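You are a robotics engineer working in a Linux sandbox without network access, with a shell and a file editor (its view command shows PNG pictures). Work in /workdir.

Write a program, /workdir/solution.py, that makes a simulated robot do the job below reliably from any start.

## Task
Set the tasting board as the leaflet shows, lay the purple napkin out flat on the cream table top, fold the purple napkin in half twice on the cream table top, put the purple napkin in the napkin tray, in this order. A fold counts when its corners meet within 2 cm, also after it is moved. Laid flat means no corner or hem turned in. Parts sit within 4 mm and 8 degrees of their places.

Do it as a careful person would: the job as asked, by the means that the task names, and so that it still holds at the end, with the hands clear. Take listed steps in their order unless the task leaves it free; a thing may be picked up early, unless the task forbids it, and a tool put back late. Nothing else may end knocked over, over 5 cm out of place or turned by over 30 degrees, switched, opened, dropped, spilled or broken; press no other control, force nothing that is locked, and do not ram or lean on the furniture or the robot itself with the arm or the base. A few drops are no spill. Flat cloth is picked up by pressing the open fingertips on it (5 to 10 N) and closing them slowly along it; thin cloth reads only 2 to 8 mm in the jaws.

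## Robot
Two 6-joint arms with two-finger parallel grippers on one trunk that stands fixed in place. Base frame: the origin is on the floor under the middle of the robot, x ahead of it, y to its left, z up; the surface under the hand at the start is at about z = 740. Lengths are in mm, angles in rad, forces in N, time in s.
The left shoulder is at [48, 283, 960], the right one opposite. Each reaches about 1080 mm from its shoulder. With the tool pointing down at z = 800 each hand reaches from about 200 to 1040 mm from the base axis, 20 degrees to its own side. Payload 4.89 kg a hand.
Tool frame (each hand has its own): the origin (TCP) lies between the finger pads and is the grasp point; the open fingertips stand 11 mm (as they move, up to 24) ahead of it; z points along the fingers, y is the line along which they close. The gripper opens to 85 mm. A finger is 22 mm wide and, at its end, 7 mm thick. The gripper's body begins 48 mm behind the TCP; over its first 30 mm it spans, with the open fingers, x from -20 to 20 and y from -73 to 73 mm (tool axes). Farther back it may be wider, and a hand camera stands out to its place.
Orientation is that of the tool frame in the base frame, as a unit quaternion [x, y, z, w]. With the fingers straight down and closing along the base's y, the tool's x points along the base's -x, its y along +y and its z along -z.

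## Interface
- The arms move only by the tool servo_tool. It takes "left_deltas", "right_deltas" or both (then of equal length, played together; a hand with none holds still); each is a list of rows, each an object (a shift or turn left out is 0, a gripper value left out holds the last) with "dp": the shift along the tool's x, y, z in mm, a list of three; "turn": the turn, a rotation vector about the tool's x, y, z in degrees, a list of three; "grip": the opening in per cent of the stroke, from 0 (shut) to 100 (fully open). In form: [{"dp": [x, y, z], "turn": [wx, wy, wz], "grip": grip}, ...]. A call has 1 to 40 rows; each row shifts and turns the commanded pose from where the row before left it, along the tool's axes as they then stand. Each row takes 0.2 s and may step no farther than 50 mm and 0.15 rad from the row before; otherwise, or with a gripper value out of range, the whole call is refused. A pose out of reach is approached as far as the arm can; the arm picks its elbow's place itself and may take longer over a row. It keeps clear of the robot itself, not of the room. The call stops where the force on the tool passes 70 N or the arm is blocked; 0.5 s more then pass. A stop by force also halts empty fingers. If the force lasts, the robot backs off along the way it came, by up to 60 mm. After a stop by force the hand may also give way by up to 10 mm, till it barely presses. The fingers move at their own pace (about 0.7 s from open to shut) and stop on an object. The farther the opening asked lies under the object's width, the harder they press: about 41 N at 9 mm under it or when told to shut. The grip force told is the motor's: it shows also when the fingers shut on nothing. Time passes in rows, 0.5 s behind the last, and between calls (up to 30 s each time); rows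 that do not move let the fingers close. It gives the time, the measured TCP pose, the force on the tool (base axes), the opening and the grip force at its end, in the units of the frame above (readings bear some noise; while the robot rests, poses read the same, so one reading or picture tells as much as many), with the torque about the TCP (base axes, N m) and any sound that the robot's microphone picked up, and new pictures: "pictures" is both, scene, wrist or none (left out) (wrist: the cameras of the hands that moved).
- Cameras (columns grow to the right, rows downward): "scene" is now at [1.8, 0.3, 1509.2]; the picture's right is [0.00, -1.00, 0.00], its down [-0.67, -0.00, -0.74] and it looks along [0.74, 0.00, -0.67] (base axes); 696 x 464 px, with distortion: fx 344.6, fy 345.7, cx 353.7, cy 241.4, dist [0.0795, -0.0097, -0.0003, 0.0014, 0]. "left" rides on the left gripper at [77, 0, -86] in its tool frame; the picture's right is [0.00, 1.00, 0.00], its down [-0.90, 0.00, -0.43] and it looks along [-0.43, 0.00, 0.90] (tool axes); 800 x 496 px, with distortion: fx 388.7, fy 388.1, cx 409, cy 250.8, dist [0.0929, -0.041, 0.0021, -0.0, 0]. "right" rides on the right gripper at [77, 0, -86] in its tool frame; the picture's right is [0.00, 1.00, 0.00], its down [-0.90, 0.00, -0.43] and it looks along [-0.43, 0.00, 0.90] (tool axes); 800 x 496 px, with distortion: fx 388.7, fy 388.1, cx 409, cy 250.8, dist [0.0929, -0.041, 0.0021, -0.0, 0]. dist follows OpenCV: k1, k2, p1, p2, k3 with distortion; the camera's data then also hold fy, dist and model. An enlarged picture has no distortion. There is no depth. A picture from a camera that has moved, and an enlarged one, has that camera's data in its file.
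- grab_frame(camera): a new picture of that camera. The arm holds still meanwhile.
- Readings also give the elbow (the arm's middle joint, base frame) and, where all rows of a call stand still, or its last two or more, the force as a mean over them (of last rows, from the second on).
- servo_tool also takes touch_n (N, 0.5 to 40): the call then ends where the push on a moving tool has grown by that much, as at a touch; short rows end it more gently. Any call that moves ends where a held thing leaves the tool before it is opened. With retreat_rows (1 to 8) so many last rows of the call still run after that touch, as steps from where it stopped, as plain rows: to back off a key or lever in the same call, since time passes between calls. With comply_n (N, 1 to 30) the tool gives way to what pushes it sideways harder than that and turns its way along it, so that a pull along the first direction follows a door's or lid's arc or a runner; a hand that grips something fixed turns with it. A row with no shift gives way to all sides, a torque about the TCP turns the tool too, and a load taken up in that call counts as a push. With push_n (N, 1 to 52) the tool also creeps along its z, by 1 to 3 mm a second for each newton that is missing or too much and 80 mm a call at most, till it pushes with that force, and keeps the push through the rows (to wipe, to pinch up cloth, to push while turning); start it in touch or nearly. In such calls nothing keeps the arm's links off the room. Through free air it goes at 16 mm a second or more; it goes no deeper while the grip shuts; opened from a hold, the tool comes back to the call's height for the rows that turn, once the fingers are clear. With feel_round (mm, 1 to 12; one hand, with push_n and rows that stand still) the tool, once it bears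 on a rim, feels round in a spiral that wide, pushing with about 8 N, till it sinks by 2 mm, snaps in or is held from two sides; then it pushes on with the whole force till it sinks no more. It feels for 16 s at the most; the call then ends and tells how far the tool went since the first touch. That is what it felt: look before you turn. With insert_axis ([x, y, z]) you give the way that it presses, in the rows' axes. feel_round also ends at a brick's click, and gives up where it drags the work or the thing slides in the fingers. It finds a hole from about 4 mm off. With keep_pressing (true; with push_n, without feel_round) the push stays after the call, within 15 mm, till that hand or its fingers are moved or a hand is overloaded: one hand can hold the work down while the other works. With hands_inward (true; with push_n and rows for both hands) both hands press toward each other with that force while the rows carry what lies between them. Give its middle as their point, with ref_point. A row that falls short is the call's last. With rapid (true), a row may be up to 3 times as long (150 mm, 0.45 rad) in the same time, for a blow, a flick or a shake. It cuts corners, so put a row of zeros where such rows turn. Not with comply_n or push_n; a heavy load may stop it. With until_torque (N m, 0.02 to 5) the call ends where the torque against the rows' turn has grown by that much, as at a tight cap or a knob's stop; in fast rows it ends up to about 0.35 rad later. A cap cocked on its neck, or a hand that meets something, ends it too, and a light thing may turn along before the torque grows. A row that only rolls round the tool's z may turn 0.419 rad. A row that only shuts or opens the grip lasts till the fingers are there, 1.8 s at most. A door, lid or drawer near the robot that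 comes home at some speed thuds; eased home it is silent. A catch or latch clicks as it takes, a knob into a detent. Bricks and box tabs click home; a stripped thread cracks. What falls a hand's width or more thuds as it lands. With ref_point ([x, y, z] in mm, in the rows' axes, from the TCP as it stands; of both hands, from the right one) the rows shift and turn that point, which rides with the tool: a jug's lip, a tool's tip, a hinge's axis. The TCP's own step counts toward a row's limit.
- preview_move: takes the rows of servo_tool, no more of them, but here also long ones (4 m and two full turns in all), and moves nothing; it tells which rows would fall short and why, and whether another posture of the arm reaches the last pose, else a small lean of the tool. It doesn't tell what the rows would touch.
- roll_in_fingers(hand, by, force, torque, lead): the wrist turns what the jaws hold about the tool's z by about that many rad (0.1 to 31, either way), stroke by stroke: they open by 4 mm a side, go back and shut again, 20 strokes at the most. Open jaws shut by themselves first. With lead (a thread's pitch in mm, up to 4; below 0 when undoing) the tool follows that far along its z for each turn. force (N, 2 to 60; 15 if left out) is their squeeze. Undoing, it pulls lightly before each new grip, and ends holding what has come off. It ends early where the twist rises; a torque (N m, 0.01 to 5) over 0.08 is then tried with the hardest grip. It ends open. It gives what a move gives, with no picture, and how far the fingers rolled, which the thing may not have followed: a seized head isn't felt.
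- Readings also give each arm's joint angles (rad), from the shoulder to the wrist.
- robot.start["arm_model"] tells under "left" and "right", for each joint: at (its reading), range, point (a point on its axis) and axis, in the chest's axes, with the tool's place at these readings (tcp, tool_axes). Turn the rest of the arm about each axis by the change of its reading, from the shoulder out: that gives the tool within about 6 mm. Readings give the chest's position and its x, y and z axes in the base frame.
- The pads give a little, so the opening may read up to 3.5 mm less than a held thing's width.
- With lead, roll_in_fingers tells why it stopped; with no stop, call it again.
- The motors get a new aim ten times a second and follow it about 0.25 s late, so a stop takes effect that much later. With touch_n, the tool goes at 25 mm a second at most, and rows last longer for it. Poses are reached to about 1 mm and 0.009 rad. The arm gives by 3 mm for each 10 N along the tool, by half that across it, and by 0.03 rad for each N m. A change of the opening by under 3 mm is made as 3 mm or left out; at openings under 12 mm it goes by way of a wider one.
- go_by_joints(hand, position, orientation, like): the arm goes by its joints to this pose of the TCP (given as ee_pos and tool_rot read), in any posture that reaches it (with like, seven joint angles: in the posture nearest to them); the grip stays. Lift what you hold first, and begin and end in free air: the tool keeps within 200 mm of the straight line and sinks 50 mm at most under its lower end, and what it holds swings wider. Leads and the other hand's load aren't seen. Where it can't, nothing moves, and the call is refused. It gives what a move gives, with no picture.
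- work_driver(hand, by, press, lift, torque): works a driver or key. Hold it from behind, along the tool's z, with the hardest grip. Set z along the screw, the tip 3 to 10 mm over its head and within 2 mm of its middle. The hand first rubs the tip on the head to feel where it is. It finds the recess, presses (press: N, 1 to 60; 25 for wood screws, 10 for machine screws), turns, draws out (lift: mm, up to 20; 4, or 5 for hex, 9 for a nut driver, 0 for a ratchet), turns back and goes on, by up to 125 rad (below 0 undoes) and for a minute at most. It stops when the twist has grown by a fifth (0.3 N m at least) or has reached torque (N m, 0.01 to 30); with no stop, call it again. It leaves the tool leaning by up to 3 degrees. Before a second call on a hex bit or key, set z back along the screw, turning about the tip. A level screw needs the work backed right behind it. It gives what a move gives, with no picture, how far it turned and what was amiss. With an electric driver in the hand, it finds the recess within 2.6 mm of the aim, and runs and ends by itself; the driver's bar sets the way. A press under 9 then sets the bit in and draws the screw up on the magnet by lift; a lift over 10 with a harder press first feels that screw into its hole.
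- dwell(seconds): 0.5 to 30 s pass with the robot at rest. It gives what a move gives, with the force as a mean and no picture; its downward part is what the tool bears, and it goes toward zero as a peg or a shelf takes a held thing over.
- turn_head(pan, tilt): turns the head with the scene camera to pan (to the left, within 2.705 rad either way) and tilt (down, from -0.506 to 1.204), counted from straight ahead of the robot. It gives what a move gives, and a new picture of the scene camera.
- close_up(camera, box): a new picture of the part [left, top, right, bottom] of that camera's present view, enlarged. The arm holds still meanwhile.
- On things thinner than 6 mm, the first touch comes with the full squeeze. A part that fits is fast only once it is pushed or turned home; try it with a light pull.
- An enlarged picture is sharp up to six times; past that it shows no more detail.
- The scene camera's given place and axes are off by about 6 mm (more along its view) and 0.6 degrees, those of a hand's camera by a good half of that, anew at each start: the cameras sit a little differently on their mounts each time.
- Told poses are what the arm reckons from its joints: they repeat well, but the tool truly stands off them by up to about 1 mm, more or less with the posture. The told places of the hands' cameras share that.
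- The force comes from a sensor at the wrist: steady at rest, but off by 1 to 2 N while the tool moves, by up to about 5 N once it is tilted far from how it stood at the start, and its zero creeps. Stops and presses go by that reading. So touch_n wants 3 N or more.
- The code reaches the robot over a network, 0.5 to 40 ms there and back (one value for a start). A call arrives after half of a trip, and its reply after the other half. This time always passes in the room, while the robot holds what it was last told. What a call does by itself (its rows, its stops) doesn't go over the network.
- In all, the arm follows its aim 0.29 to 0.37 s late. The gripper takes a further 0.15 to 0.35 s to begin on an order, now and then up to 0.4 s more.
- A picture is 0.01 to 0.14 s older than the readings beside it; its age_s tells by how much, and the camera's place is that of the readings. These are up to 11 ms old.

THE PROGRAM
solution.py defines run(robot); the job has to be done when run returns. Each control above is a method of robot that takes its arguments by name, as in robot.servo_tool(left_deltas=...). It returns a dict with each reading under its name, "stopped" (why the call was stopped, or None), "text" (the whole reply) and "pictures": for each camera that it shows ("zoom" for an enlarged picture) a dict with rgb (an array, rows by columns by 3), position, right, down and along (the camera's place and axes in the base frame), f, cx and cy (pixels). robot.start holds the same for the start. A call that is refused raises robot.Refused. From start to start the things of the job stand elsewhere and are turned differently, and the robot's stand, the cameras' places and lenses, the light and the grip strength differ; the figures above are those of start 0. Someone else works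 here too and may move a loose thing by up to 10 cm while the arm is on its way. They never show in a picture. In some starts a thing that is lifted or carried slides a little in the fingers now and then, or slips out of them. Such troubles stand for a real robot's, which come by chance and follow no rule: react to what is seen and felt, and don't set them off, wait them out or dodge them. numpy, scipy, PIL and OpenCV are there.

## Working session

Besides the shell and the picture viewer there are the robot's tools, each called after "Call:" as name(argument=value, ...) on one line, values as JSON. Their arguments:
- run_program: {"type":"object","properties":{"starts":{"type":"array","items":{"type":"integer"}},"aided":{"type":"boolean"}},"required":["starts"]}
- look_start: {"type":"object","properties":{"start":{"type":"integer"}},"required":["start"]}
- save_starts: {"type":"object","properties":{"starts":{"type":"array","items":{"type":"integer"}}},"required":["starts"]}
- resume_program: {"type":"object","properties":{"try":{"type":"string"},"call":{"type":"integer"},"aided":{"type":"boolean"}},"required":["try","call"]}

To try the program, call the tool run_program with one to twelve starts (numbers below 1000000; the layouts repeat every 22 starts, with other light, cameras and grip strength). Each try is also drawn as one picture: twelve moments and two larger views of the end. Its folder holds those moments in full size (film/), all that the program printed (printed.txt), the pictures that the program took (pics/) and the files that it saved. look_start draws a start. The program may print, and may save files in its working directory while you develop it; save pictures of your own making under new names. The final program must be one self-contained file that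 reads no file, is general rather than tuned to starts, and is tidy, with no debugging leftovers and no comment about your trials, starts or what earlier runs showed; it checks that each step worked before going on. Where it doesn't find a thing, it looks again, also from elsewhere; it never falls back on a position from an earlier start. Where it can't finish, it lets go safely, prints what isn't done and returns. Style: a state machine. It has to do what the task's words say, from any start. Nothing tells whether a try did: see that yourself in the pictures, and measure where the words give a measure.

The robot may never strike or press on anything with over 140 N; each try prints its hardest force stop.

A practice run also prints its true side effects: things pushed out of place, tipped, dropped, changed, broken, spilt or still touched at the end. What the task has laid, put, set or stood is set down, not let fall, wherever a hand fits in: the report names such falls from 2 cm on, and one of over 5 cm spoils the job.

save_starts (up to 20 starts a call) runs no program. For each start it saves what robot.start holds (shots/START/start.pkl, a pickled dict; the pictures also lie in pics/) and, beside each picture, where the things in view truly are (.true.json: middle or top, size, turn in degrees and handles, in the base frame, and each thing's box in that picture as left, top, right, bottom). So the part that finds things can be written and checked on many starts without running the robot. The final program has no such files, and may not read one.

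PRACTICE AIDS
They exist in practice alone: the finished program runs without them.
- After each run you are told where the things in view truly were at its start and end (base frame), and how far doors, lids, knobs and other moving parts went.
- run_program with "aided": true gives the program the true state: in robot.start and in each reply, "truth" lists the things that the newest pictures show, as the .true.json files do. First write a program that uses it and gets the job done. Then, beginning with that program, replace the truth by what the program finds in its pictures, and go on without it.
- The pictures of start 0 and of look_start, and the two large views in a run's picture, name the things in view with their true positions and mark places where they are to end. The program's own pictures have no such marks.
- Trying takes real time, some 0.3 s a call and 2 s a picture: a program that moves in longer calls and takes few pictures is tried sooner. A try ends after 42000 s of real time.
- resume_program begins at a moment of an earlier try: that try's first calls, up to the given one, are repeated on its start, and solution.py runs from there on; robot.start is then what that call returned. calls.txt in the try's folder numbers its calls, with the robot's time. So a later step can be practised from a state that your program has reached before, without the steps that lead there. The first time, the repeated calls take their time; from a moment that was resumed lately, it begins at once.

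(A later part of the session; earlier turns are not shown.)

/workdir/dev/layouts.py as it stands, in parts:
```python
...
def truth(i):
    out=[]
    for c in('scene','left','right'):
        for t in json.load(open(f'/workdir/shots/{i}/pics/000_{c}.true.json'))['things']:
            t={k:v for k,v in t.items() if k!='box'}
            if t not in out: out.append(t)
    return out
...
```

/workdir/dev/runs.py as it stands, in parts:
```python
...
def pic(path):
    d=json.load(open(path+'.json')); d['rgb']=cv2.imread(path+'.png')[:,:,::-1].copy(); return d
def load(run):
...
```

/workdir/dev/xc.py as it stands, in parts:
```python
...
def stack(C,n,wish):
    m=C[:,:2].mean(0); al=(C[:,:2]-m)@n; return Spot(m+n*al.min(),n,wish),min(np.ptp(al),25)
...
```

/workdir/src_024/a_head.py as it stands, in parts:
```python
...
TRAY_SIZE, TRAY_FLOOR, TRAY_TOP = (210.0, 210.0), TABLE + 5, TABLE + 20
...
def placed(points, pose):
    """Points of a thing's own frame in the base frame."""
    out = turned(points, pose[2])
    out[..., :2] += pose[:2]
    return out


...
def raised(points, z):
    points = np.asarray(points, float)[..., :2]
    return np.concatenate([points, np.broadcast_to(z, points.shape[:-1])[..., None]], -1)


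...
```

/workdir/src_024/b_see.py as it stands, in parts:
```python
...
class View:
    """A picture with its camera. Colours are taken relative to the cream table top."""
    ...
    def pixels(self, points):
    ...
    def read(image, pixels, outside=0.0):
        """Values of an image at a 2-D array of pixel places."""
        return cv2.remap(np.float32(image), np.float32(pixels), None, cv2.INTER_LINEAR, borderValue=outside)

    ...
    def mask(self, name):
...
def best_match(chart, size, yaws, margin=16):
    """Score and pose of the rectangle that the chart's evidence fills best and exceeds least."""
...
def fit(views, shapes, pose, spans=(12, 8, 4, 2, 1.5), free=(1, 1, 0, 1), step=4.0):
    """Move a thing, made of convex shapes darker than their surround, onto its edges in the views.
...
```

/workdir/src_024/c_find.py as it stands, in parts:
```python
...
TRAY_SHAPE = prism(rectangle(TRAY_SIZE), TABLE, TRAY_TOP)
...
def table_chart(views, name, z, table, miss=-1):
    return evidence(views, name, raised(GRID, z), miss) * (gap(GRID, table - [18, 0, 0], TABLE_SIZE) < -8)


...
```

```bash
cd /workdir; for s in 24 191 0; do echo "== $s"; grep -B14 -A8 'STATE put_down' runs/024_start$s/log.txt | cut -c1-200; done
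```

```text
== 24
 #231 t429.6 w1500 l[642.2, 245.9, 765.6] F[-0.7, -1.2, 6.8] w15.6 g0 r[648.0, 6.6, 765.5] F[-2.4, 0.0, 12.2] w16.0 g1 push_n 
 #232 t431.4 w1516 l[596.3, 232.7, 765.5] F[2.3, -0.1, 10.9] w16.0 g0 r[597.5, -2.0, 765.4] F[1.8, -0.4, 9.5] w16.0 g1 push_n 
 #233 t432.9 w1525 l[594.4, 232.5, 823.8] F[0.0, -1.1, -0.8] w15.6 g0 r[595.3, -2.5, 823.9] F[-0.7, -0.7, -0.1] w15.6 g0 
 #234 t435.9 w1537 l[548.8, 240.4, 877.9] F[-1.4, 0.6, -2.0] w39.8 g0 r[548.7, -9.4, 878.5] F[-2.0, 1.2, -2.3] w40.6 g0 
 #235 t437.8 w1544 l[542.0, 239.3, 736.3] F[-1.6, 0.8, -2.7] w39.8 g0 r[542.3, -10.4, 735.5] F[-0.9, 1.9, -2.9] w40.6 g0 
 #236 t439.1 w1551 l[554.0, 240.4, 736.1] F[-1.4, 0.6, -1.8] w39.8 g0 r[554.8, -9.6, 735.8] F[-1.7, 1.4, -2.6] w40.6 g0 
 #237 t440.1 w1557 l[553.1, 239.4, 744.4] F[-1.4, 1.0, -2.9] w32.8 g0 r[552.6, -9.7, 745.5] F[-0.9, 1.3, -3.1] w32.4 g0 
 #238 t441.8 w1568 l[549.9, 240.1, 750.3] F[-1.2, 0.9, -3.0] w21.8 g0 r[549.5, -9.9, 750.0] F[-1.0, 1.6, -2.5] w21.4 g0 
 #239 t443.5 w1582 l[548.8, 239.8, 755.4] F[-1.1, 0.4, -2.4] w12.1 g0 r[548.6, -10.1, 755.0] F[-1.7, 1.6, -2.7] w14.0 g0 
 #240 t445.2 w1599 l[546.9, 239.6, 754.4] F[-0.7, 0.5, -2.0] w2.0 g21 r[547.5, -9.4, 754.6] F[-1.4, 0.9, -2.5] w10.9 g21 
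 #241 t446.0 w1607 l[546.9, 239.6, 754.4] F[-1.0, 0.6, -1.7] w2.0 g21 r[547.5, -9.4, 754.6] F[-1.1, 0.8, -2.6] w10.9 g20 
 #242 t446.9 w1615 l[546.9, 239.6, 754.4] F[-0.8, 0.6, -2.0] w2.0 g21 r[547.5, -9.4, 754.6] F[-1.1, 0.8, -2.6] w10.9 g20 
 #243 grab_frame scene
   NAP scooped [[567, 253, 744], [554, -17, 756], [827, -38, 748], [835, 247, 741]] 0.93 756.0
STATE put_down
 #244 t448.4 w1628 l[538.7, 240.0, 756.8] F[-1.5, 0.6, -2.2] w21.8 g0 r[539.1, -10.0, 756.7] F[-1.1, 1.5, -2.6] w21.4 g0 
 #245 t451.2 w1649 l[512.0, 239.3, 829.1] F[-1.7, 0.7, -2.9] w21.8 g0 r[513.5, -9.1, 828.8] F[-1.6, 1.4, -2.9] w21.4 g0 
STATE inspect
 #246 t456.7 w1660 l[655.7, 114.5, 1123.9] F[0.1, -1.0, -0.3] w85.0 g0 r[560.0, -469.7, 1024.7] F[-0.2, -0.5, -0.3] w85.0 g0 
 #247 t457.6 w1664 l[655.4, 114.9, 1124.0] F[-0.1, -0.7, -0.3] w85.0 g0 pictures 
   NAP look [[565, 259, 716], [544, -20, 721], [824, -38, 747], [829, 249, 741]] 0.91 747.0
SHEET [274.6 267.6] [288.1 284.6] 5.55 10.9 hem [562.9 255.5] [547.8 -12.4] 299
STATE draw_back
== 191
 #273 t490.6 w1482 l[637.8, 4.8, 804.0] F[-0.2, 0.1, 0.0] w0.0 g30 r[640.6, -226.1, 803.5] F[-0.1, -0.4, 0.5] w0.0 g30 
 #274 t491.8 w1489 l[639.0, 4.6, 774.1] F[-0.2, 0.3, 0.8] w0.0 g30 r[642.2, -226.2, 774.0] F[-0.4, -0.1, 0.2] w0.0 g30 
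 #275 t493.2 w1502 l[639.8, 4.6, 765.8] F[-1.7, 0.4, 7.3] w0.0 g30 r[642.2, -226.3, 763.5] F[-0.9, -0.2, 7.5] w0.0 g30 push_n 
 #276 t495.1 w1523 l[595.0, 8.3, 765.8] F[1.5, -0.7, 8.7] w0.0 g30 r[597.3, -218.8, 763.8] F[5.6, -1.2, 9.6] w0.0 g30 push_n  heard: thud
 #277 t496.5 w1535 l[593.6, 9.2, 824.0] F[-0.6, -0.2, -0.9] w0.0 g30 r[595.0, -218.1, 821.9] F[-0.5, 0.1, -0.3] w0.0 g30  heard: thud
 #278 t499.5 w1541 l[547.5, 16.6, 878.4] F[0.0, 1.6, -2.8] w40.0 g0 r[547.1, -226.9, 877.9] F[-0.8, 0.9, -1.0] w40.0 g0 
 #279 t501.3 w1547 l[540.8, 16.4, 736.0] F[-0.3, 1.2, -1.8] w40.0 g0 r[540.9, -226.3, 736.8] F[-0.8, 0.7, -1.2] w40.0 g0 
 #280 t502.5 w1558 l[552.4, 16.4, 736.8] F[-0.5, 1.6, -1.9] w40.0 g0 r[552.0, -226.1, 736.0] F[-1.3, 0.7, -1.2] w40.0 g0 
 #281 t504.1 w1572 l[551.4, 16.2, 744.4] F[-0.1, 1.8, -2.2] w32.0 g0 r[551.9, -226.4, 744.8] F[-0.8, 0.7, -1.5] w32.0 g0 
 #282 t505.1 w1580 l[548.9, 16.9, 750.1] F[0.0, 2.4, -2.5] w22.1 g0 r[548.5, -226.8, 750.2] F[-0.7, 0.7, -1.1] w22.1 g0 
 #283 t506.7 w1593 l[547.8, 16.7, 755.5] F[-0.2, 2.1, -2.1] w14.0 g0 r[547.7, -227.0, 754.7] F[-0.9, 0.6, -1.8] w14.0 g0 
 #284 t508.3 w1606 l[545.4, 16.7, 754.3] F[0.0, 2.0, -2.0] w1.6 g41 r[545.8, -226.1, 754.7] F[-0.9, 0.7, -1.4] w0.0 g33 
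 #285 grab_frame scene
   NAP scooped [[684, 123, 741], [757, -36, 740], [582, -240, 757], [552, 20, 751]] 0.52 773.0
STATE put_down
 #286 t509.8 w1618 l[537.8, 16.0, 756.2] F[0.1, 1.2, -1.9] w21.6 g0 r[537.8, -225.9, 756.6] F[-0.8, 0.9, -1.1] w22.1 g0 
 #287 t512.6 w1629 l[510.8, 16.9, 828.9] F[-0.3, 1.9, -1.7] w21.6 g0 r[511.4, -226.3, 829.3] F[-0.5, 0.6, -1.5] w22.1 g0 
STATE inspect
 #288 t518.0 w1643 l[656.0, -104.6, 1123.5] F[-0.6, -0.4, -0.3] w85.3 g0 r[559.8, -470.5, 1024.4] F[-0.4, -0.2, -0.2] w85.3 g0 
 #289 t518.8 w1646 l[656.0, -104.6, 1123.7] F[-0.3, -0.7, 0.1] w85.3 g0 pictures 
   NAP look [[685, 123, 741], [757, -36, 740], [582, -240, 757], [545, 18, 731]] 0.53 773.0
SHEET [179.4 317.5] [232.7 275.4] 48.81 58.98 hem [547.1  17.6] [ 581.6 -240.6] 284
STATE draw_back
== 0
 #125 t265.1 w1304 l[647.6, -61.2, 804.5] F[-1.3, 0.0, -0.5] w0.0 g33 r[637.9, -274.1, 805.1] F[0.8, 0.1, 1.0] w0.0 g33 
 #126 t267.3 w1313 l[647.2, -61.2, 774.0] F[-0.9, -0.2, -0.4] w0.0 g32 r[637.9, -274.2, 801.7] F[-13.3, 1.8, 62.3] w0.0 g31 
 #127 t268.8 w1324 l[648.4, -61.0, 765.2] F[-3.2, 1.1, 12.0] w0.0 g33 r[637.9, -274.4, 802.0] F[1.6, 2.8, 9.0] w0.0 g30 push_n 
 #128 t270.7 w1343 l[595.2, -65.0, 765.2] F[2.1, -0.8, 8.9] w0.0 g33 r[593.0, -276.4, 793.1] F[0.2, 0.0, 0.7] w0.0 g33 push_n 
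 #129 t273.0 w1355 l[592.5, -63.8, 824.7] F[-0.8, -0.7, -0.9] w0.0 g33 r[593.2, -276.4, 855.6] F[0.4, 0.2, 0.4] w0.0 g33 
 #130 t276.1 w1363 l[546.7, -57.3, 878.0] F[-0.2, -0.6, 0.1] w40.0 g0 r[549.2, -283.7, 879.6] F[-1.8, 1.0, -0.7] w40.0 g0 
 #131 t278.0 w1369 l[540.9, -55.4, 735.7] F[-0.7, -1.3, 0.0] w40.0 g0 r[543.5, -283.8, 737.1] F[-2.0, 0.9, -0.8] w40.0 g0 
 #132 t279.1 w1376 l[552.5, -56.4, 737.0] F[-0.7, -1.6, 0.0] w40.0 g0 r[554.7, -283.8, 737.2] F[-2.0, 1.3, -1.4] w40.0 g0 
 #133 t280.1 w1383 l[551.6, -56.3, 744.1] F[-0.5, -1.6, -0.3] w32.0 g0 r[552.9, -283.7, 745.3] F[-1.9, 1.2, -1.6] w32.0 g0 
 #134 t281.9 w1394 l[548.6, -56.0, 750.2] F[0.0, -1.7, -1.1] w22.1 g0 r[550.6, -283.9, 751.6] F[-1.4, 0.9, -1.5] w22.1 g0 
 #135 t283.6 w1404 l[546.6, -56.0, 755.9] F[-0.7, -1.5, -0.9] w14.1 g0 r[548.6, -283.7, 756.8] F[-1.8, 0.8, -1.2] w14.1 g0 
 #136 t285.3 w1416 l[545.8, -55.9, 754.1] F[0.0, -1.0, 0.7] w1.6 g41 r[545.4, -283.7, 756.1] F[-1.6, 0.4, -1.1] w0.0 g33 
 #137 grab_frame scene
   NAP scooped [[551, -37, 752], [594, -319, 741], [850, -236, 741], [786, -27, 756]] 0.72 781.0
STATE put_down
 #138 t286.8 w1428 l[537.7, -56.1, 756.0] F[-0.2, -1.6, -0.8] w21.8 g0 r[537.8, -283.6, 758.1] F[-1.7, 1.1, -1.6] w22.1 g0 
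 #139 t289.6 w1440 l[511.8, -56.0, 829.2] F[-0.7, -2.2, -1.0] w21.8 g0 r[510.9, -283.8, 831.4] F[-2.0, 1.1, -1.5] w22.1 g0 
STATE inspect
 #140 t294.9 w1451 l[652.2, -169.2, 1124.2] F[-1.0, -0.9, 0.6] w85.1 g0 r[561.2, -470.0, 1023.6] F[0.4, 0.2, 0.5] w85.1 g0 
 #141 t295.8 w1455 l[652.2, -169.3, 1124.1] F[-0.8, -1.0, 0.3] w85.1 g0 pictures 
   NAP look [[549, -38, 723], [594, -319, 741], [850, -236, 741], [786, -27, 756]] 0.72 781.0
SHEET [252.2 287.8] [211.6 291.8] 9.93 27.13 hem [554.2 -38.7] [ 593.9 -315.4] 285
STATE draw_back
```

```bash
cd /workdir; for s in 142 168 221 24 31 41 47 70 94; do echo "== $s"; grep -E 'NAP (scooped|over|look)|STATE (fold|turn|stow)|EDGE' runs/024_start$s/log.txt | awk '/STATE fold_once/{p=1} p' | cut -c1-130; done
```

```text
== 142
STATE fold_once
EDGE [-38.9   4.7] -0.29
   NAP look [[844, 285, 741], [839, -5, 741], [551, -7, 729], [551, 277, 743]] 0.99 745.0
EDGE [-1.   0.6] 0.93
   NAP scooped [[843, 286, 741], [839, -5, 741], [549, -5, 752], [559, 271, 748]] 1.0 753.0
   NAP over [[853, 285, 741], [842, -6, 741], [824, -2, 766], [827, 271, 753]] 0.5 766.0
   NAP look [[861, 286, 741], [844, -6, 741], [844, -6, 742], [849, 276, 742]] 0.51 752.0
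STATE turn_strip
   NAP look [[885, 67, 741], [590, 63, 741], [590, 63, 742], [873, 79, 742]] 0.51 752.0
STATE fold_again
EDGE [-35.4   0.4] -1.49
   NAP look [[885, 67, 741], [590, 63, 741], [590, 63, 742], [873, 79, 742]] 0.51 752.0
EDGE [-38.4  -2.2] -2.06
   NAP look [[885, 67, 741], [590, 63, 741], [590, 63, 742], [873, 79, 742]] 0.51 752.0
EDGE [-38.2  -2.9] -2.14
   NAP look [[885, 67, 741], [590, 63, 741], [590, 63, 742], [873, 79, 742]] 0.51 752.0
EDGE [-36.5  -0.3] -1.72
   NAP look [[885, 67, 741], [590, 63, 741], [590, 63, 742], [873, 79, 742]] 0.51 752.0
EDGE [-36.3  -0.4] -1.67
   NAP look [[885, 67, 741], [590, 63, 741], [590, 63, 742], [873, 79, 742]] 0.51 752.0
== 168
STATE fold_once
EDGE [-35.7  12.1] -1.89
   NAP look [[843, 148, 741], [842, -146, 741], [550, -153, 732], [553, 142, 726]] 0.99 745.0
EDGE [-0.  -1.1] 0.27
   NAP scooped [[843, 148, 741], [842, -146, 741], [550, -152, 753], [548, 141, 753]] 0.99 753.0
   NAP over [[874, 150, 741], [869, -143, 741], [823, -146, 767], [827, 146, 769]] 0.56 769.0
   NAP look [[876, 151, 741], [875, -143, 741], [849, -147, 742], [847, 145, 754]] 0.56 754.0
STATE turn_strip
   NAP look [[881, -84, 741], [587, -86, 741], [582, -60, 742], [874, -56, 754]] 0.55 754.0
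STATE fold_again
EDGE [-34.   -1.1] -0.52
   NAP look [[844, -86, 741], [552, -86, 736], [549, -60, 734], [838, -58, 754]] 0.55 754.0
EDGE [1.5 1.4] 0.38
   NAP scooped [[844, -86, 741], [553, -84, 751], [548, -57, 753], [838, -58, 754]] 0.55 754.0
== 221
STATE fold_once
EDGE [-42.2   5.2] -0.86
   NAP look [[841, 154, 741], [837, -137, 741], [553, -145, 722], [551, 147, 729]] 0.96 746.0
EDGE [0.4 0.3] 0.41
   NAP scooped [[841, 153, 741], [833, -139, 741], [542, -134, 756], [549, 146, 752]] 0.97 756.0
   NAP over [[850, 153, 741], [840, -135, 741], [827, -127, 772], [822, 150, 767]] 0.5 772.0
   NAP look [[858, 154, 741], [842, -136, 741], [848, -134, 745], [849, 152, 742]] 0.5 752.0
STATE turn_strip
   NAP look [[883, -75, 741], [591, -68, 741], [593, -75, 743], [880, -66, 742]] 0.52 752.0
STATE fold_again
EDGE [-40.3  -4.1] -1.44
   NAP look [[877, -77, 741], [588, -68, 741], [589, -74, 743], [874, -68, 742]] 0.51 752.0
EDGE [-35.7  -1.3] 0.1
   NAP look [[869, -74, 741], [575, -68, 741], [577, -74, 743], [866, -65, 742]] 0.52 752.0
EDGE [-26.8  -3.2] -0.87
   NAP look [[839, -79, 741], [554, -67, 724], [549, -74, 734], [836, -70, 742]] 0.5 752.0
EDGE [ 1.5 -0.7] 0.04
   NAP scooped [[838, -79, 741], [571, -65, 742], [542, -69, 756], [834, -71, 742]] 0.49 756.0
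   NAP over [[846, -78, 741], [815, -70, 752], [823, -74, 780], [842, -68, 744]] 0.26 780.0
   NAP look [[850, -77, 741], [834, -73, 760], [860, -75, 747], [846, -69, 742]] 0.26 762.0
STATE stow
EDGE [-169.     5.3] -1.47
   NAP look [[677, -74, 741], [661, -69, 759], [687, -73, 747], [674, -66, 742]] 0.24 763.0
EDGE [ 4.6 -2.5] -2.06
   NAP look [[681, -79, 741], [665, -74, 760], [691, -79, 747], [678, -71, 742]] 0.25 762.0
EDGE [-1.6  1.2] -0.33
== 24
STATE fold_once
EDGE [-35.    3.5] 1.13
   NAP look [[561, 259, 720], [551, -24, 745], [837, -31, 746], [836, 254, 741]] 0.95 746.0
EDGE [0.5 1.5] 0.54
   NAP scooped [[567, 254, 745], [551, -28, 753], [837, -31, 746], [835, 256, 741]] 0.96 753.0
   NAP over [[822, 250, 751], [822, -28, 766], [843, -31, 747], [844, 252, 741]] 0.49 767.0
   NAP look [[831, 254, 754], [849, -28, 742], [851, -31, 741], [845, 253, 741]] 0.51 754.0
STATE turn_strip
   NAP look [[888, 72, 756], [603, 37, 742], [601, 35, 741], [886, 65, 741]] 0.49 756.0
STATE fold_again
EDGE [-46.5  -4.3] -5.17
   NAP look [[888, 72, 756], [603, 37, 742], [601, 35, 741], [886, 65, 741]] 0.49 756.0
EDGE [-44.4  -5.6] -6.1
   NAP look [[840, 58, 756], [553, 46, 735], [552, 45, 733], [837, 51, 741]] 0.49 756.0
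EDGE [-0.7 -1.5] -0.95
   NAP scooped [[804, 69, 756], [568, 41, 718], [569, 40, 699], [802, 66, 741]] 0.43 756.0
== 31
STATE fold_once
EDGE [-33.7 -11.1] 3.45
   NAP look [[552, 132, 723], [556, -158, 729], [840, -161, 741], [836, 129, 741]] 0.95 745.0
EDGE [1.1 0.1] 0.28
   NAP scooped [[543, 121, 756], [552, -157, 751], [840, -161, 741], [835, 130, 741]] 0.97 756.0
   NAP over [[825, 116, 772], [823, -161, 765], [850, -160, 741], [840, 129, 741]] 0.5 772.0
   NAP look [[849, 120, 741], [846, -162, 742], [853, -160, 741], [843, 129, 741]] 0.5 753.0
STATE turn_strip
   NAP look [[877, -86, 742], [589, -79, 742], [590, -86, 741], [881, -81, 741]] 0.5 753.0
STATE fold_again
EDGE [-38.4  -2.8] -0.86
   NAP look [[836, -91, 742], [549, -77, 732], [551, -85, 729], [840, -86, 741]] 0.51 750.0
EDGE [ 1.9 -2. ] 0.11
   NAP scooped [[834, -92, 742], [549, -77, 748], [568, -81, 737], [839, -88, 741]] 0.49 754.0
== 41
STATE fold_once
EDGE [-31.4  12.4] -1.32
   NAP look [[839, 155, 741], [839, -138, 741], [552, -146, 729], [553, 146, 726]] 0.98 745.0
EDGE [ 2.3 -3.3] -0.69
   NAP scooped [[839, 155, 741], [839, -138, 741], [550, -144, 751], [549, 143, 753]] 0.99 753.0
   NAP over [[847, 156, 741], [843, -138, 741], [824, -137, 765], [820, 148, 768]] 0.49 768.0
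   NAP look [[847, 156, 741], [848, -137, 741], [847, -137, 742], [840, 150, 742]] 0.51 752.0
STATE turn_strip
   NAP look [[882, -73, 741], [589, -76, 741], [589, -74, 742], [875, -66, 742]] 0.51 752.0
STATE fold_again
EDGE [-37.   -1.7] -3.05
   NAP look [[840, -82, 741], [554, -68, 725], [550, -68, 729], [834, -75, 742]] 0.51 752.0
EDGE [ 0.7 -2.2] -0.66
   NAP scooped [[840, -82, 741], [555, -63, 722], [551, -61, 726], [834, -75, 742]] 0.5 758.0
== 47
STATE fold_once
EDGE [-43.5  -8.9] 0.39
   NAP look [[552, 142, 725], [558, -149, 727], [838, -154, 748], [839, 134, 741]] 0.95 753.0
EDGE [ 0.7 -1.2] -0.36
   NAP scooped [[544, 130, 755], [554, -148, 751], [838, -154, 748], [839, 134, 741]] 0.97 755.0
   NAP over [[826, 122, 772], [820, -148, 764], [844, -153, 748], [845, 132, 741]] 0.49 772.0
   NAP look [[854, 129, 742], [845, -149, 744], [852, -154, 741], [852, 135, 741]] 0.5 753.0
STATE turn_strip
   NAP look [[874, -73, 741], [592, -70, 744], [588, -77, 741], [877, -71, 741]] 0.5 751.0
STATE fold_again
EDGE [-39.4  -7.8] -2.62
   NAP look [[832, -87, 741], [549, -72, 736], [549, -78, 724], [834, -86, 741]] 0.5 751.0
EDGE [0.6 2. ] 0.87
   NAP scooped [[832, -87, 741], [551, -71, 727], [555, -77, 716], [834, -86, 741]] 0.49 751.0
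== 70
STATE fold_once
EDGE [-33.8 -12.9] 2.59
   NAP look [[554, 73, 715], [551, -213, 732], [839, -220, 741], [832, 73, 741]] 0.93 744.0
EDGE [ 3.9 -0.1] -0.61
   NAP look [[553, 73, 716], [552, -214, 735], [840, -220, 741], [834, 72, 741]] 0.93 745.0
EDGE [ 2.7 -0.6] -0.5
   NAP scooped [[542, 52, 756], [550, -212, 751], [840, -218, 741], [825, 76, 741]] 0.95 756.0
   NAP over [[818, 50, 772], [823, -217, 765], [853, -217, 741], [830, 74, 741]] 0.5 772.0
   NAP look [[838, 63, 741], [841, -219, 742], [853, -218, 741], [831, 74, 741]] 0.51 755.0
STATE turn_strip
   NAP look [[874, -141, 741], [588, -133, 742], [589, -145, 741], [882, -135, 741]] 0.51 755.0
STATE fold_again
EDGE [-39.4  -0.3] -1.14
   NAP look [[832, -143, 741], [549, -131, 733], [551, -144, 730], [840, -136, 741]] 0.51 755.0
EDGE [0.8 0.5] -0.32
   NAP scooped [[832, -143, 741], [549, -132, 753], [550, -144, 752], [840, -136, 741]] 0.51 755.0
   NAP over [[838, -141, 743], [824, -128, 768], [823, -140, 768], [841, -137, 741]] 0.26 771.0
   NAP look [[839, -141, 743], [845, -130, 743], [845, -141, 744], [842, -137, 741]] 0.26 756.0
STATE stow
EDGE [-162.4   -8.5] 0.14
   NAP look [[676, -149, 743], [682, -138, 743], [681, -149, 744], [679, -145, 741]] 0.25 756.0
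EDGE [ 1.6 -0.3] -0.97
== 94
STATE fold_once
EDGE [-41.9  -1.4] 1.04
   NAP look [[552, 116, 720], [550, -172, 737], [838, -173, 741], [835, 113, 741]] 0.94 745.0
EDGE [1.2 0.2] -0.35
   NAP scooped [[543, 111, 753], [551, -173, 751], [838, -173, 741], [831, 116, 741]] 0.96 756.0
   NAP over [[820, 101, 772], [827, -173, 766], [849, -171, 741], [832, 115, 741]] 0.5 772.0
   NAP look [[841, 108, 741], [845, -174, 741], [850, -171, 741], [832, 116, 741]] 0.5 755.0
STATE turn_strip
   NAP look [[874, -103, 741], [593, -96, 741], [595, -101, 741], [882, -94, 741]] 0.5 754.0
STATE fold_again
EDGE [-36.8  -8.2] -3.18
   NAP look [[831, -118, 741], [551, -95, 735], [555, -101, 732], [840, -110, 741]] 0.5 754.0
EDGE [4.1 2.6] 1.21
   NAP look [[839, -111, 741], [557, -94, 739], [559, -100, 738], [847, -103, 741]] 0.51 754.0
EDGE [-1.4 -1.3] 0.03
   NAP scooped [[839, -111, 741], [556, -94, 750], [559, -99, 748], [847, -103, 741]] 0.51 754.0
   NAP over [[847, -107, 741], [828, -102, 760], [827, -107, 759], [850, -103, 741]] 0.27 764.0
   NAP look [[848, -107, 741], [842, -103, 746], [838, -109, 747], [851, -103, 741]] 0.27 755.0
STATE stow
EDGE [-164.    -2.3] -0.16
   NAP look [[683, -110, 741], [677, -105, 746], [672, -111, 747], [685, -105, 741]] 0.24 754.0
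EDGE [ 1.8 -0.9] -0.26
   NAP look [[826, 189, 746], [824, 195, 751], [821, 189, 751], [828, 196, 746]] 0.24 768.0
```

```bash
cd /workdir; awk '/STATE stow/{p=1} p' runs/024_start94/log.txt | cut -c1-170 | tail -32; ls runs/024_start94/pics | tail -8
```

```text
 #357 t693.7 w2543 l[552.1, -28.9, 756.8] F[-3.1, 3.2, 3.4] w37.1 g0 
 #358 t695.5 w2560 l[549.6, -29.9, 762.4] F[-3.1, 2.6, 2.8] w29.2 g0 
 #359 t697.4 w2593 l[544.1, -29.3, 754.7] F[-4.4, 2.9, 3.1] w4.7 g36 
 #360 t704.3 w2714 l[768.3, 262.3, 958.3] F[-0.3, 0.0, 0.0] w4.3 g36 
 #361 t705.1 w2727 l[768.3, 262.2, 958.4] F[0.0, 0.1, -0.2] w4.3 g36 pictures 
trayscore 0.5745454
TRAY True [768.  263.9   2. ]
 #362 t712.8 w2831 l[705.9, 261.5, 775.6] F[-1.1, 0.9, 1.5] w4.3 g36 
 #363 t714.3 w2850 l[697.7, 261.7, 777.4] F[-1.3, 1.0, 1.2] w22.2 g0 
 #364 t717.0 w2864 l[675.5, 260.5, 849.9] F[-1.0, 0.8, 1.1] w22.2 g0 
STATE check_tray
 #365 t721.5 w2875 l[707.0, 263.8, 1124.2] F[0.3, -0.3, -0.6] w85.0 g0 r[559.8, -469.7, 1024.1] F[0.7, -0.5, 0.4] w85.0 g0 
 #366 t722.4 w2879 l[707.0, 263.8, 1124.3] F[0.3, -0.1, -0.6] w85.0 g0 pictures 
   NAP look [[826, 189, 746], [824, 195, 751], [821, 189, 751], [828, 196, 746]] 0.24 768.0
STOWED [142.5 142.8] [150.4 152.8] 5.42 9.74 [-14.8  -3.5] -16.39
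STATE tidy_up
 #367 t724.9 w2887 l[559.7, 469.8, 1024.7] F[0.3, -0.3, -0.3] w85.0 g0 
 #368 t727.4 w2894 r[811.2, -335.0, 923.6] F[0.1, -1.2, 0.6] w85.0 g0 
 #369 t728.3 w2899 r[811.1, -335.1, 923.7] F[0.1, -0.9, 0.4] w85.0 g0 pictures 
holder Fit(pose=array([ 811.6, -336.2, -102.8]), support=np.float64(0.9802631578947368), count=np.int64(152))
 #370 t732.7 w2909 r[811.4, -335.9, 793.8] F[1.4, -0.3, 0.8] w36.3 g0 
 #371 t734.1 w2913 r[811.7, -336.1, 774.5] F[1.0, -0.9, 0.6] w36.3 g0 touch_n 
 #372 t735.6 w2917 r[811.6, -336.0, 774.5] F[0.7, -0.8, 0.8] w16.0 g36 
 #373 t737.5 w2925 r[812.5, -266.7, 774.5] F[0.5, -1.3, 1.2] w16.0 g36 
 #374 t739.0 w2930 r[812.5, -266.8, 774.5] F[0.9, -0.9, 0.4] w36.3 g0 
 #375 t740.1 w2932 r[812.2, -265.8, 798.7] F[0.7, -0.7, 0.1] w36.3 g0 
 #376 t743.5 w2941 r[812.1, -265.8, 924.5] F[0.7, -0.5, 0.4] w85.0 g0 
 #377 t744.4 w2944 r[812.1, -265.8, 924.4] F[0.7, -0.6, 0.4] w85.0 g0 pictures 
holder Fit(pose=array([ 812.4, -266.7, -102.4]), support=np.float64(0.9736842105263158), count=np.int64(152))
STATE tidy_up
 #378 t747.2 w2952 r[559.3, -469.3, 1024.6] F[0.4, -0.5, 0.7] w85.0 g0 
END 2952.18
408_left.json
408_left.png
413_left.json
413_left.png
416_right.json
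416_right.png
425_right.json
425_right.png
```

```bash
cd /workdir; awk '/STATE fold_again/{p=1} p' runs/024_start221/log.txt | cut -c1-220 | sed -n '24,60p'; python3 - <<'E'
import sys; sys.path.insert(0,'/workdir/dev')
import layouts
for i in range(20):
    T=layouts.truth(i); print(i,[(t['name'][:6],[round(v) for v in t['centre'][:2]],round(t.get('yaw',0))) for t in T if t['name'] in('napkin tray','sign holder') and 'centre' in t])
E
```

```text
 #310 t611.2 w2262 l[816.5, -1.6, 758.1] F[-1.9, -0.1, 11.1] w71.1 g4 r[626.8, 0.4, 757.3] F[-2.1, -1.7, 12.1] w71.1 g4 push_n 
 #311 t612.7 w2282 l[789.1, -5.4, 758.2] F[2.9, 0.0, 8.9] w71.1 g3 r[599.0, -1.3, 757.1] F[2.7, 0.1, 9.0] w71.1 g4 push_n 
 #312 t613.8 w2294 l[787.1, -5.2, 799.7] F[0.6, -0.5, -1.0] w70.3 g0 r[597.2, -1.8, 799.9] F[0.1, -0.1, -0.8] w70.3 g0 stopped in row 4 (right hand): the held thing left the tool; the comma
 #313 t615.3 w2297 l[787.4, -5.5, 859.8] F[0.2, -0.6, -0.9] w70.3 g0 r[597.2, -1.7, 859.8] F[-0.1, 0.5, -0.5] w70.3 g0 
 #314 t621.4 w2314 l[654.7, -0.1, 1123.1] F[0.9, -0.8, -0.6] w85.1 g0 r[559.9, -470.4, 1024.0] F[0.4, 0.4, -0.6] w85.1 g0 
 #315 t622.3 w2317 l[654.9, -0.0, 1122.9] F[0.7, -0.7, -0.7] w85.1 g0 pictures 
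   NAP look [[839, -79, 741], [554, -67, 724], [549, -74, 734], [836, -70, 742]] 0.5 752.0
EDGE [ 1.5 -0.7] 0.04
 #316 t628.1 w2333 l[547.3, 59.9, 879.8] F[4.1, -2.3, -0.5] w41.4 g0 r[548.4, -57.3, 880.4] F[0.2, 2.2, -1.3] w42.2 g0 
 #317 t629.5 w2337 l[515.4, 58.7, 817.7] F[3.9, -2.0, -1.0] w41.4 g0 r[516.1, -57.1, 816.7] F[1.0, 2.5, -1.3] w42.2 g0 stopped in row 5 (left hand): the arm was blocked (arm near the other  left hand out of reach, approa
 #318 t633.1 w2355 l[550.2, 60.1, 749.2] F[4.2, -2.5, -0.4] w41.4 g0 r[550.8, -58.5, 745.3] F[0.1, 2.4, -1.0] w42.2 g0 stopped in row 15 (left hand): the arm was blocked (upper arm on the o
 #319 t634.7 w2368 l[552.5, 59.3, 745.6] F[3.9, -2.5, -0.6] w33.4 g0 r[552.5, -57.6, 745.8] F[0.5, 2.6, -0.9] w33.8 g0 
 #320 t636.4 w2389 l[549.1, 58.1, 750.2] F[4.3, -2.6, -1.1] w22.8 g0 r[548.9, -56.5, 750.6] F[0.5, 2.5, -1.0] w22.0 g0 
 #321 t638.2 w2408 l[548.1, 58.8, 755.3] F[4.0, -2.4, -1.4] w13.7 g0 r[547.9, -57.8, 755.6] F[0.9, 2.4, -1.6] w12.2 g0 
 #322 t640.6 w2453 l[545.2, 59.0, 754.2] F[3.1, -2.4, -0.8] w4.9 g5 r[546.2, -56.6, 754.9] F[1.0, 2.7, -1.5] w2.3 g44 
 #323 grab_frame scene
   NAP scooped [[838, -79, 741], [571, -65, 742], [542, -69, 756], [834, -71, 742]] 0.49 756.0
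 #324 t646.5 w2551 l[826.7, 53.0, 774.2] F[-0.6, -1.3, 3.2] w3.0 g44 r[822.7, -62.9, 777.4] F[-1.9, 0.4, 10.5] w2.3 g44 
 #325 grab_frame scene
   NAP over [[846, -78, 741], [815, -70, 752], [823, -74, 780], [842, -68, 744]] 0.26 780.0
 #326 t648.0 w2572 l[834.1, 53.0, 775.0] F[-0.5, -0.7, -0.5] w22.0 g0 r[830.8, -63.6, 774.7] F[-0.1, -0.3, -0.1] w22.4 g0 
 #327 t650.8 w2591 l[846.3, 54.3, 849.3] F[-0.1, -1.3, -0.6] w22.0 g0 r[842.9, -64.1, 852.0] F[-0.2, 0.2, -0.9] w22.4 g0 
 #328 t654.9 w2601 l[654.1, -0.4, 1122.8] F[0.4, -0.4, -0.5] w85.1 g0 r[557.8, -468.7, 1022.4] F[0.0, 0.6, -0.8] w85.1 g0 
 #329 t655.8 w2604 l[654.0, -0.3, 1123.0] F[0.8, -0.5, -0.4] w85.1 g0 pictures 
   NAP look [[850, -77, 741], [834, -73, 760], [860, -75, 747], [846, -69, 742]] 0.26 762.0
QUARTER [133.4 147.8] [147.  146.7] 3.25 7.55
STATE stow
EDGE [-169.     5.3] -1.47
 #330 t658.9 w2612 l[782.7, -5.2, 796.4] F[0.6, -1.0, 0.2] w70.3 g0 
 #331 t660.2 w2616 l[781.7, -5.3, 766.0] F[0.4, -0.7, 0.4] w70.3 g0 
 #332 t661.7 w2637 l[782.2, -5.9, 758.9] F[-2.0, -0.3, 11.6] w71.1 g4 push_n 
 #333 t665.6 w2702 l[611.7, 0.3, 758.7] F[3.0, -1.3, 8.6] w71.1 g2 push_n 
 #334 t666.8 w2714 l[610.6, 0.2, 801.3] F[0.8, -1.2, -1.0] w70.3 g0 stopped in row 4 (left hand): the held thing left the tool; the comman
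 #335 t668.3 w2719 l[610.4, 0.3, 861.1] F[0.8, -0.8, -0.7] w70.3 g0 
 #336 t670.6 w2725 l[655.4, 0.2, 1124.4] F[0.3, -0.5, -1.0] w85.1 g0 r[559.6, -469.6, 1023.9] F[-0.5, 0.5, -0.7] w85.1 g0 
 #337 t671.5 w2729 l[655.4, 0.1, 1124.3] F[0.3, -0.7, -0.8] w85.1 g0 pictures 
   NAP look [[677, -74, 741], [661, -69, 759], [687, -73, 747], [674, -66, 742]] 0.24 763.0
0 [('napkin', [733, 373], -105), ('sign h', [780, -307], -91)]
1 [('sign h', [884, -349], -92)]
2 [('napkin', [823, 453], -124), ('sign h', [890, -192], -89)]
3 [('sign h', [845, -270], -86)]
4 [('sign h', [866, -301], -103), ('napkin', [828, 239], -73)]
5 [('napkin', [824, 329], -61), ('sign h', [880, -396], -93)]
6 [('napkin', [770, 266], -88), ('sign h', [812, -263], -102)]
7 [('sign h', [837, -326], -71), ('napkin', [836, 340], -52)]
8 [('sign h', [924, -294], -61)]
9 [('sign h', [852, -295], -91)]
10 [('napkin', [781, 441], -99)]
11 []
12 [('napkin', [888, 277], -85), ('sign h', [870, -355], -90)]
13 [('sign h', [804, -369], -88)]
14 [('sign h', [928, -341], -85), ('napkin', [861, 334], -127)]
15 [('napkin', [887, 339], -86)]
16 [('sign h', [869, -279], -91), ('napkin', [846, 360], -55)]
17 [('sign h', [867, -345], -96), ('napkin', [768, 345], -82)]
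18 [('napkin', [730, 236], -80)]
19 [('napkin', [742, 340], -65), ('sign h', [916, -294], -101)]
```

View /workdir/runs/024_start94/pics/408_left.png

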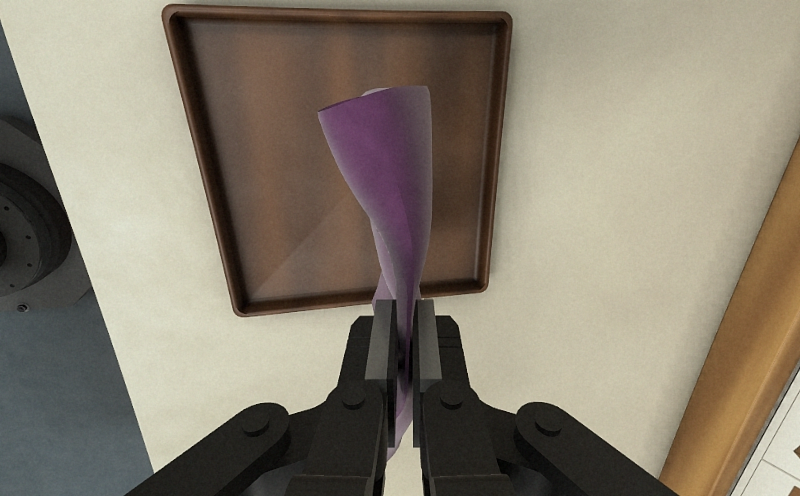

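View /workdir/runs/024_start94/pics/413_left.png

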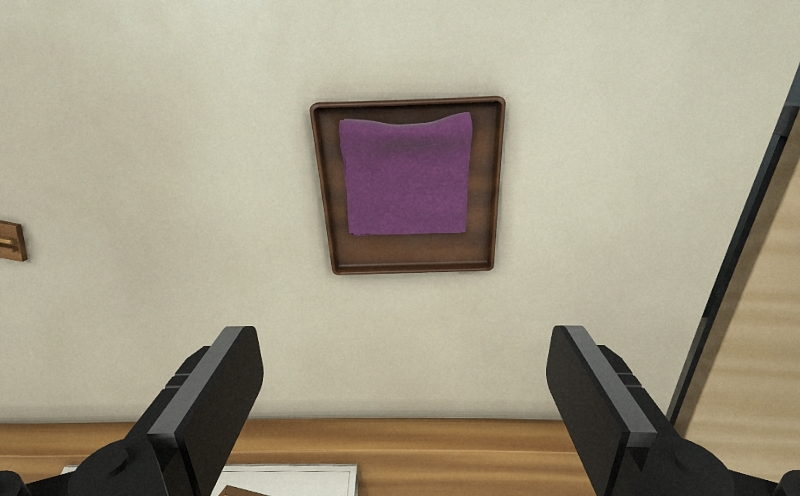

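```bash
cd /workdir; cat dev/runs.py; grep -h trayscore runs/02[34]*/log.txt | awk '{print $2}' | sort -n | head -8 | tr '\n' ' '; cat > dev/t_tray.py <<'E'
import sys,glob,os
exec(''.join(open('/workdir/src/'+f).read() for f in('a_head.py','b_see.py','c_find.py')))
log=lambda *a:None
from runs import *
import json
from PIL import Image
def P(f):
    j=json.load(open(f[:-4]+'.json')); j['rgb']=np.array(Image.open(f).convert('RGB')); return j
p=P('/workdir/runs/024_start94/pics/408_left.png'); print({k:v for k,v in p.items() if k!='rgb'})
E
cd dev; python3 t_tray.py
```

```text
import sys,pickle,json,time,glob,os
def log(*a): pass
exec(''.join(open('/workdir/src/'+f).read() for f in('a_head.py','b_see.py','c_find.py','d_arm.py')))
np.set_printoptions(precision=1,suppress=True,linewidth=200)
def pic(path):
    d=json.load(open(path+'.json')); d['rgb']=cv2.imread(path+'.png')[:,:,::-1].copy(); return d
def load(run):
    run='/workdir/runs/'+run
    R=pickle.load(open(run+'/rec.pkl','rb')); files=sorted(glob.glob(run+'/pics/*.png'),key=lambda f:int(os.path.basename(f).split('_')[0]))
    groups={}
    for f in files: groups.setdefault(int(os.path.basename(f).split('_')[0]),[]).append(f[:-4])
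    G=[groups[k] for k in sorted(groups)]
    assert len(G)==len(R),(len(G),len(R))
    out=[]
    for r,g in zip(R,G):
        for f in g: out.append(dict(r,cam=f.split('_')[-1],file=f))
    return out
def rot(r): return Rotation.from_quat(r[r['cam']+'_tool_rot'])
def draw(view,items,k=1):
    im=np.uint8(np.clip(view.rgb[...,::-1]*200,0,255)).copy(); im[view.hidden>0]//=2; im=cv2.resize(im,None,fx=k,fy=k,interpolation=cv2.INTER_CUBIC)
    for shapes,pose in items:
      if pose is None: continue
      pose=np.r_[pose,0]
      for s in shapes:
        p,t=silhouette(view,placed(s,pose[:3]),3)
        for q in (view.pixels(p)+.5)*k-.5: cv2.circle(im,tuple(np.int32(np.round(q)).tolist()),0,(0,255,0),-1)
    return im
def errv(T,name,p,per=360):
    if p is None: return None
    c=[t for t in T if t['name']==name and 'centre' in t]
    if not c: return None
    t=min(c,key=lambda t:length(np.array(t['centre'][:2])-p[:2]))
    return np.r_[p[:2]-t['centre'][:2],[wrap(p[2]-t['yaw'],per)] if len(p)>2 else []]
RUNS=['018_start0']+sorted(os.path.basename(f) for f in glob.glob('/workdir/runs/019_*'))
0.5745454 0.8314755 0.94272935 0.962863 0.9830959 0.9887869 0.99258935 1.0003648 {'position': [750.9, 337.9, 1043.4], 'right': [0.9848, 0.0264, 0.172], 'down': [-0.0485, -0.9078, 0.4165], 'along': [0.1671, -0.4185, -0.8927], 'f': 388.7, 'cx': 409.0, 'cy': 250.8, 'fy': 388.1, 'dist': [0.0929, -0.041, 0.0021, -0.0, 0], 'model': 'radial', 'age_s': 0.111}
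```

```bash
cd /workdir/dev; cat > t_tray.py <<'E'
from runs import *
import layouts
v=View(pic('/workdir/runs/024_start94/pics/408_left'))
T=layouts.truth(6)
table=np.array([860,-100,0.])
v.hidden |= cv2.dilate(np.uint8(v.mask("purple")), np.ones((9, 9)))
score,pose=best_match(table_chart([v],"brown",TRAY_TOP-8,table),TRAY_SIZE,range(0,90,4)); print(score,pose,fit([v],[TRAY_SHAPE],pose))
px=v.pixels(raised(placed(np.stack(np.meshgrid(np.arange(-90,91,20),np.arange(-90,91,20)),-1),pose),TRAY_FLOOR))
print(v.read(v.hue,px).round()); print(v.read(v.saturation,px)*10); print(v.read(v.peak,px)*10)
score,pose=best_match(table_chart([v],"brown",TRAY_TOP-8,table,0),TRAY_SIZE,range(0,90,4)); print(score,pose,fit([v],[TRAY_SHAPE],pose))
for run in sorted(glob.glob('/workdir/runs/024_*')):
    R=[r for r in load(os.path.basename(run)) if r['cam']=='left'][:4]
    V=[View(pic(r['file'])) for r in R]
    tb=np.array([860,0,0.]); out=[]
    for vs in [V]+[[x] for x in V]:
        score,pose=best_match(table_chart(vs,"brown",TRAY_TOP-8,tb),TRAY_SIZE,range(0,90,4)); f=fit(vs,[TRAY_SHAPE],pose); out.append((round(float(score),2),round(float(f.support),2),int(f.count)))
    print(run[-8:],out)
E
python3 t_tray.py
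```

```text
0.56599104 [768. 260.   0.] Fit(pose=array([765.6, 264.2,   1.8]), support=np.float64(0.6142131979695431), count=np.int64(197))
[[ -3. -12.   7. -15. -16.  -2.  62.  15. -25. -22.]
 [ -9. -17.  -3. -18. -18. -14.  58.  47. -26. -24.]
 [  1. -23. -10. -14. -18.  63.  53.  49. -24. -22.]
 [  3. -28. -14. -15. -23.  59.  51.  51. -28. -23.]
 [-11. -23. -15. -12. -20.  52.  50.  48. -27. -31.]
 [ -2. -25. -16. -14.  55.  51.  51.  51. -22. -29.]
 [  4. -19. -17.  -7.  52.  51.  51.  49. -32. -26.]
 [  2. -16. -13.   5.  51.  51.  51.  43. -27. -32.]
 [  3. -16. -20.  -9. -26. -10. -28. -24. -30. -29.]
 [  8. -11. -21.  -3. -20. -11. -24. -19. -26. -31.]]
[[1.6 1.7 1.5 2.  2.1 1.8 2.1 1.6 2.2 2.3]
 [1.7 2.4 1.3 1.9 2.  1.7 3.3 2.6 2.5 2.6]
 [1.7 2.4 1.7 1.9 2.3 1.7 5.6 3.1 2.9 2.4]
 [1.9 2.5 1.9 1.8 2.3 3.2 6.8 2.8 2.8 2.4]
 [1.1 2.4 2.  1.9 2.2 5.6 6.5 2.4 2.6 2.9]
 [1.3 2.3 1.9 2.  4.3 6.5 6.1 2.3 2.7 2.8]
 [1.5 2.3 2.1 1.9 6.1 6.7 5.6 1.8 3.  2.9]
 [1.4 2.1 2.3 1.8 6.6 6.7 4.2 1.6 3.  3.2]
 [1.4 2.  2.2 2.  2.7 2.  2.8 2.4 2.5 2.9]
 [1.3 1.9 1.9 1.5 2.2 1.7 2.4 2.  2.5 2.9]]
[[4.2 6.  5.3 5.7 5.5 4.8 4.9 4.3 4.1 3.7]
 [4.4 5.7 5.4 5.9 5.9 5.4 4.5 4.2 4.7 4.5]
 [4.5 5.7 5.  5.7 6.  7.8 4.8 4.1 4.6 4.5]
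 [4.6 5.8 5.1 5.6 6.  6.3 5.3 4.3 3.5 3.8]
 [4.7 5.8 5.3 5.3 6.  5.4 4.6 4.3 3.5 3.4]
 [4.7 5.8 5.3 5.1 6.3 5.1 4.5 4.5 3.7 3.7]
 [4.8 6.  5.5 5.1 5.9 5.5 4.6 4.7 4.1 4.1]
 [5.  6.  5.7 4.9 5.7 5.4 4.2 5.  3.7 3.9]
 [5.2 6.1 5.7 5.  5.9 5.2 5.2 3.9 3.4 3.6]
 [4.9 5.7 5.6 4.8 5.7 4.8 5.2 3.8 3.4 3.4]]
0.4851067 [768. 264.   0.] Fit(pose=array([765.6, 264.2,   1.8]), support=np.float64(0.6091370558375635), count=np.int64(197))
4_start0 [(1.38, 0.94, 734), (1.4, 0.5, 224), (1.42, 0.7, 224), (1.14, 0.72, 149), (0.99, 0.68, 136)]
start142 [(1.39, 0.91, 762), (1.24, 0.55, 193), (1.38, 0.45, 224), (1.32, 0.48, 212), (1.08, 0.76, 131)]
start168 [(1.39, 0.91, 808), (0.81, 0.56, 176), (1.19, 0.52, 197), (1.38, 0.46, 224), (1.42, 0.69, 210)]
start191 [(1.42, 0.88, 762), (1.0, 0.72, 141), (1.12, 0.57, 185), (1.42, 0.45, 224), (1.42, 0.5, 212)]
start221 [(1.34, 0.65, 765), (0.82, 0.57, 174), (1.01, 0.67, 174), (1.35, 0.47, 224), (1.29, 0.55, 192)]
_start24 [(1.07, 0.81, 796), (0.91, 0.96, 189), (0.58, 0.86, 224), (1.25, 0.53, 224), (1.09, 0.84, 160)]
start271 [(1.25, 0.52, 792), (0.93, 0.75, 151), (0.86, 0.53, 198), (1.31, 0.45, 224), (1.37, 0.46, 221)]
_start31 [(0.92, 0.89, 802), (1.19, 0.51, 192), (0.31, 0.53, 193), (0.5, 0.5, 210), (1.19, 0.58, 207)]
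_start41 [(1.17, 0.56, 724), (1.07, 0.49, 202), (1.13, 0.57, 207), (0.9, 0.69, 157), (0.98, 0.67, 153)]
_start47 [(1.41, 0.96, 847), (1.33, 0.54, 200), (1.1, 0.51, 198), (1.43, 0.46, 224), (1.46, 0.6, 224)]
_start70 [(1.43, 0.92, 822), (1.3, 0.53, 191), (1.13, 0.65, 182), (1.4, 0.45, 224), (1.42, 0.46, 224)]
_start94 [(1.31, 0.99, 811), (1.43, 0.71, 224), (1.34, 0.97, 211), (1.15, 0.72, 224), (1.07, 0.71, 153)]
```

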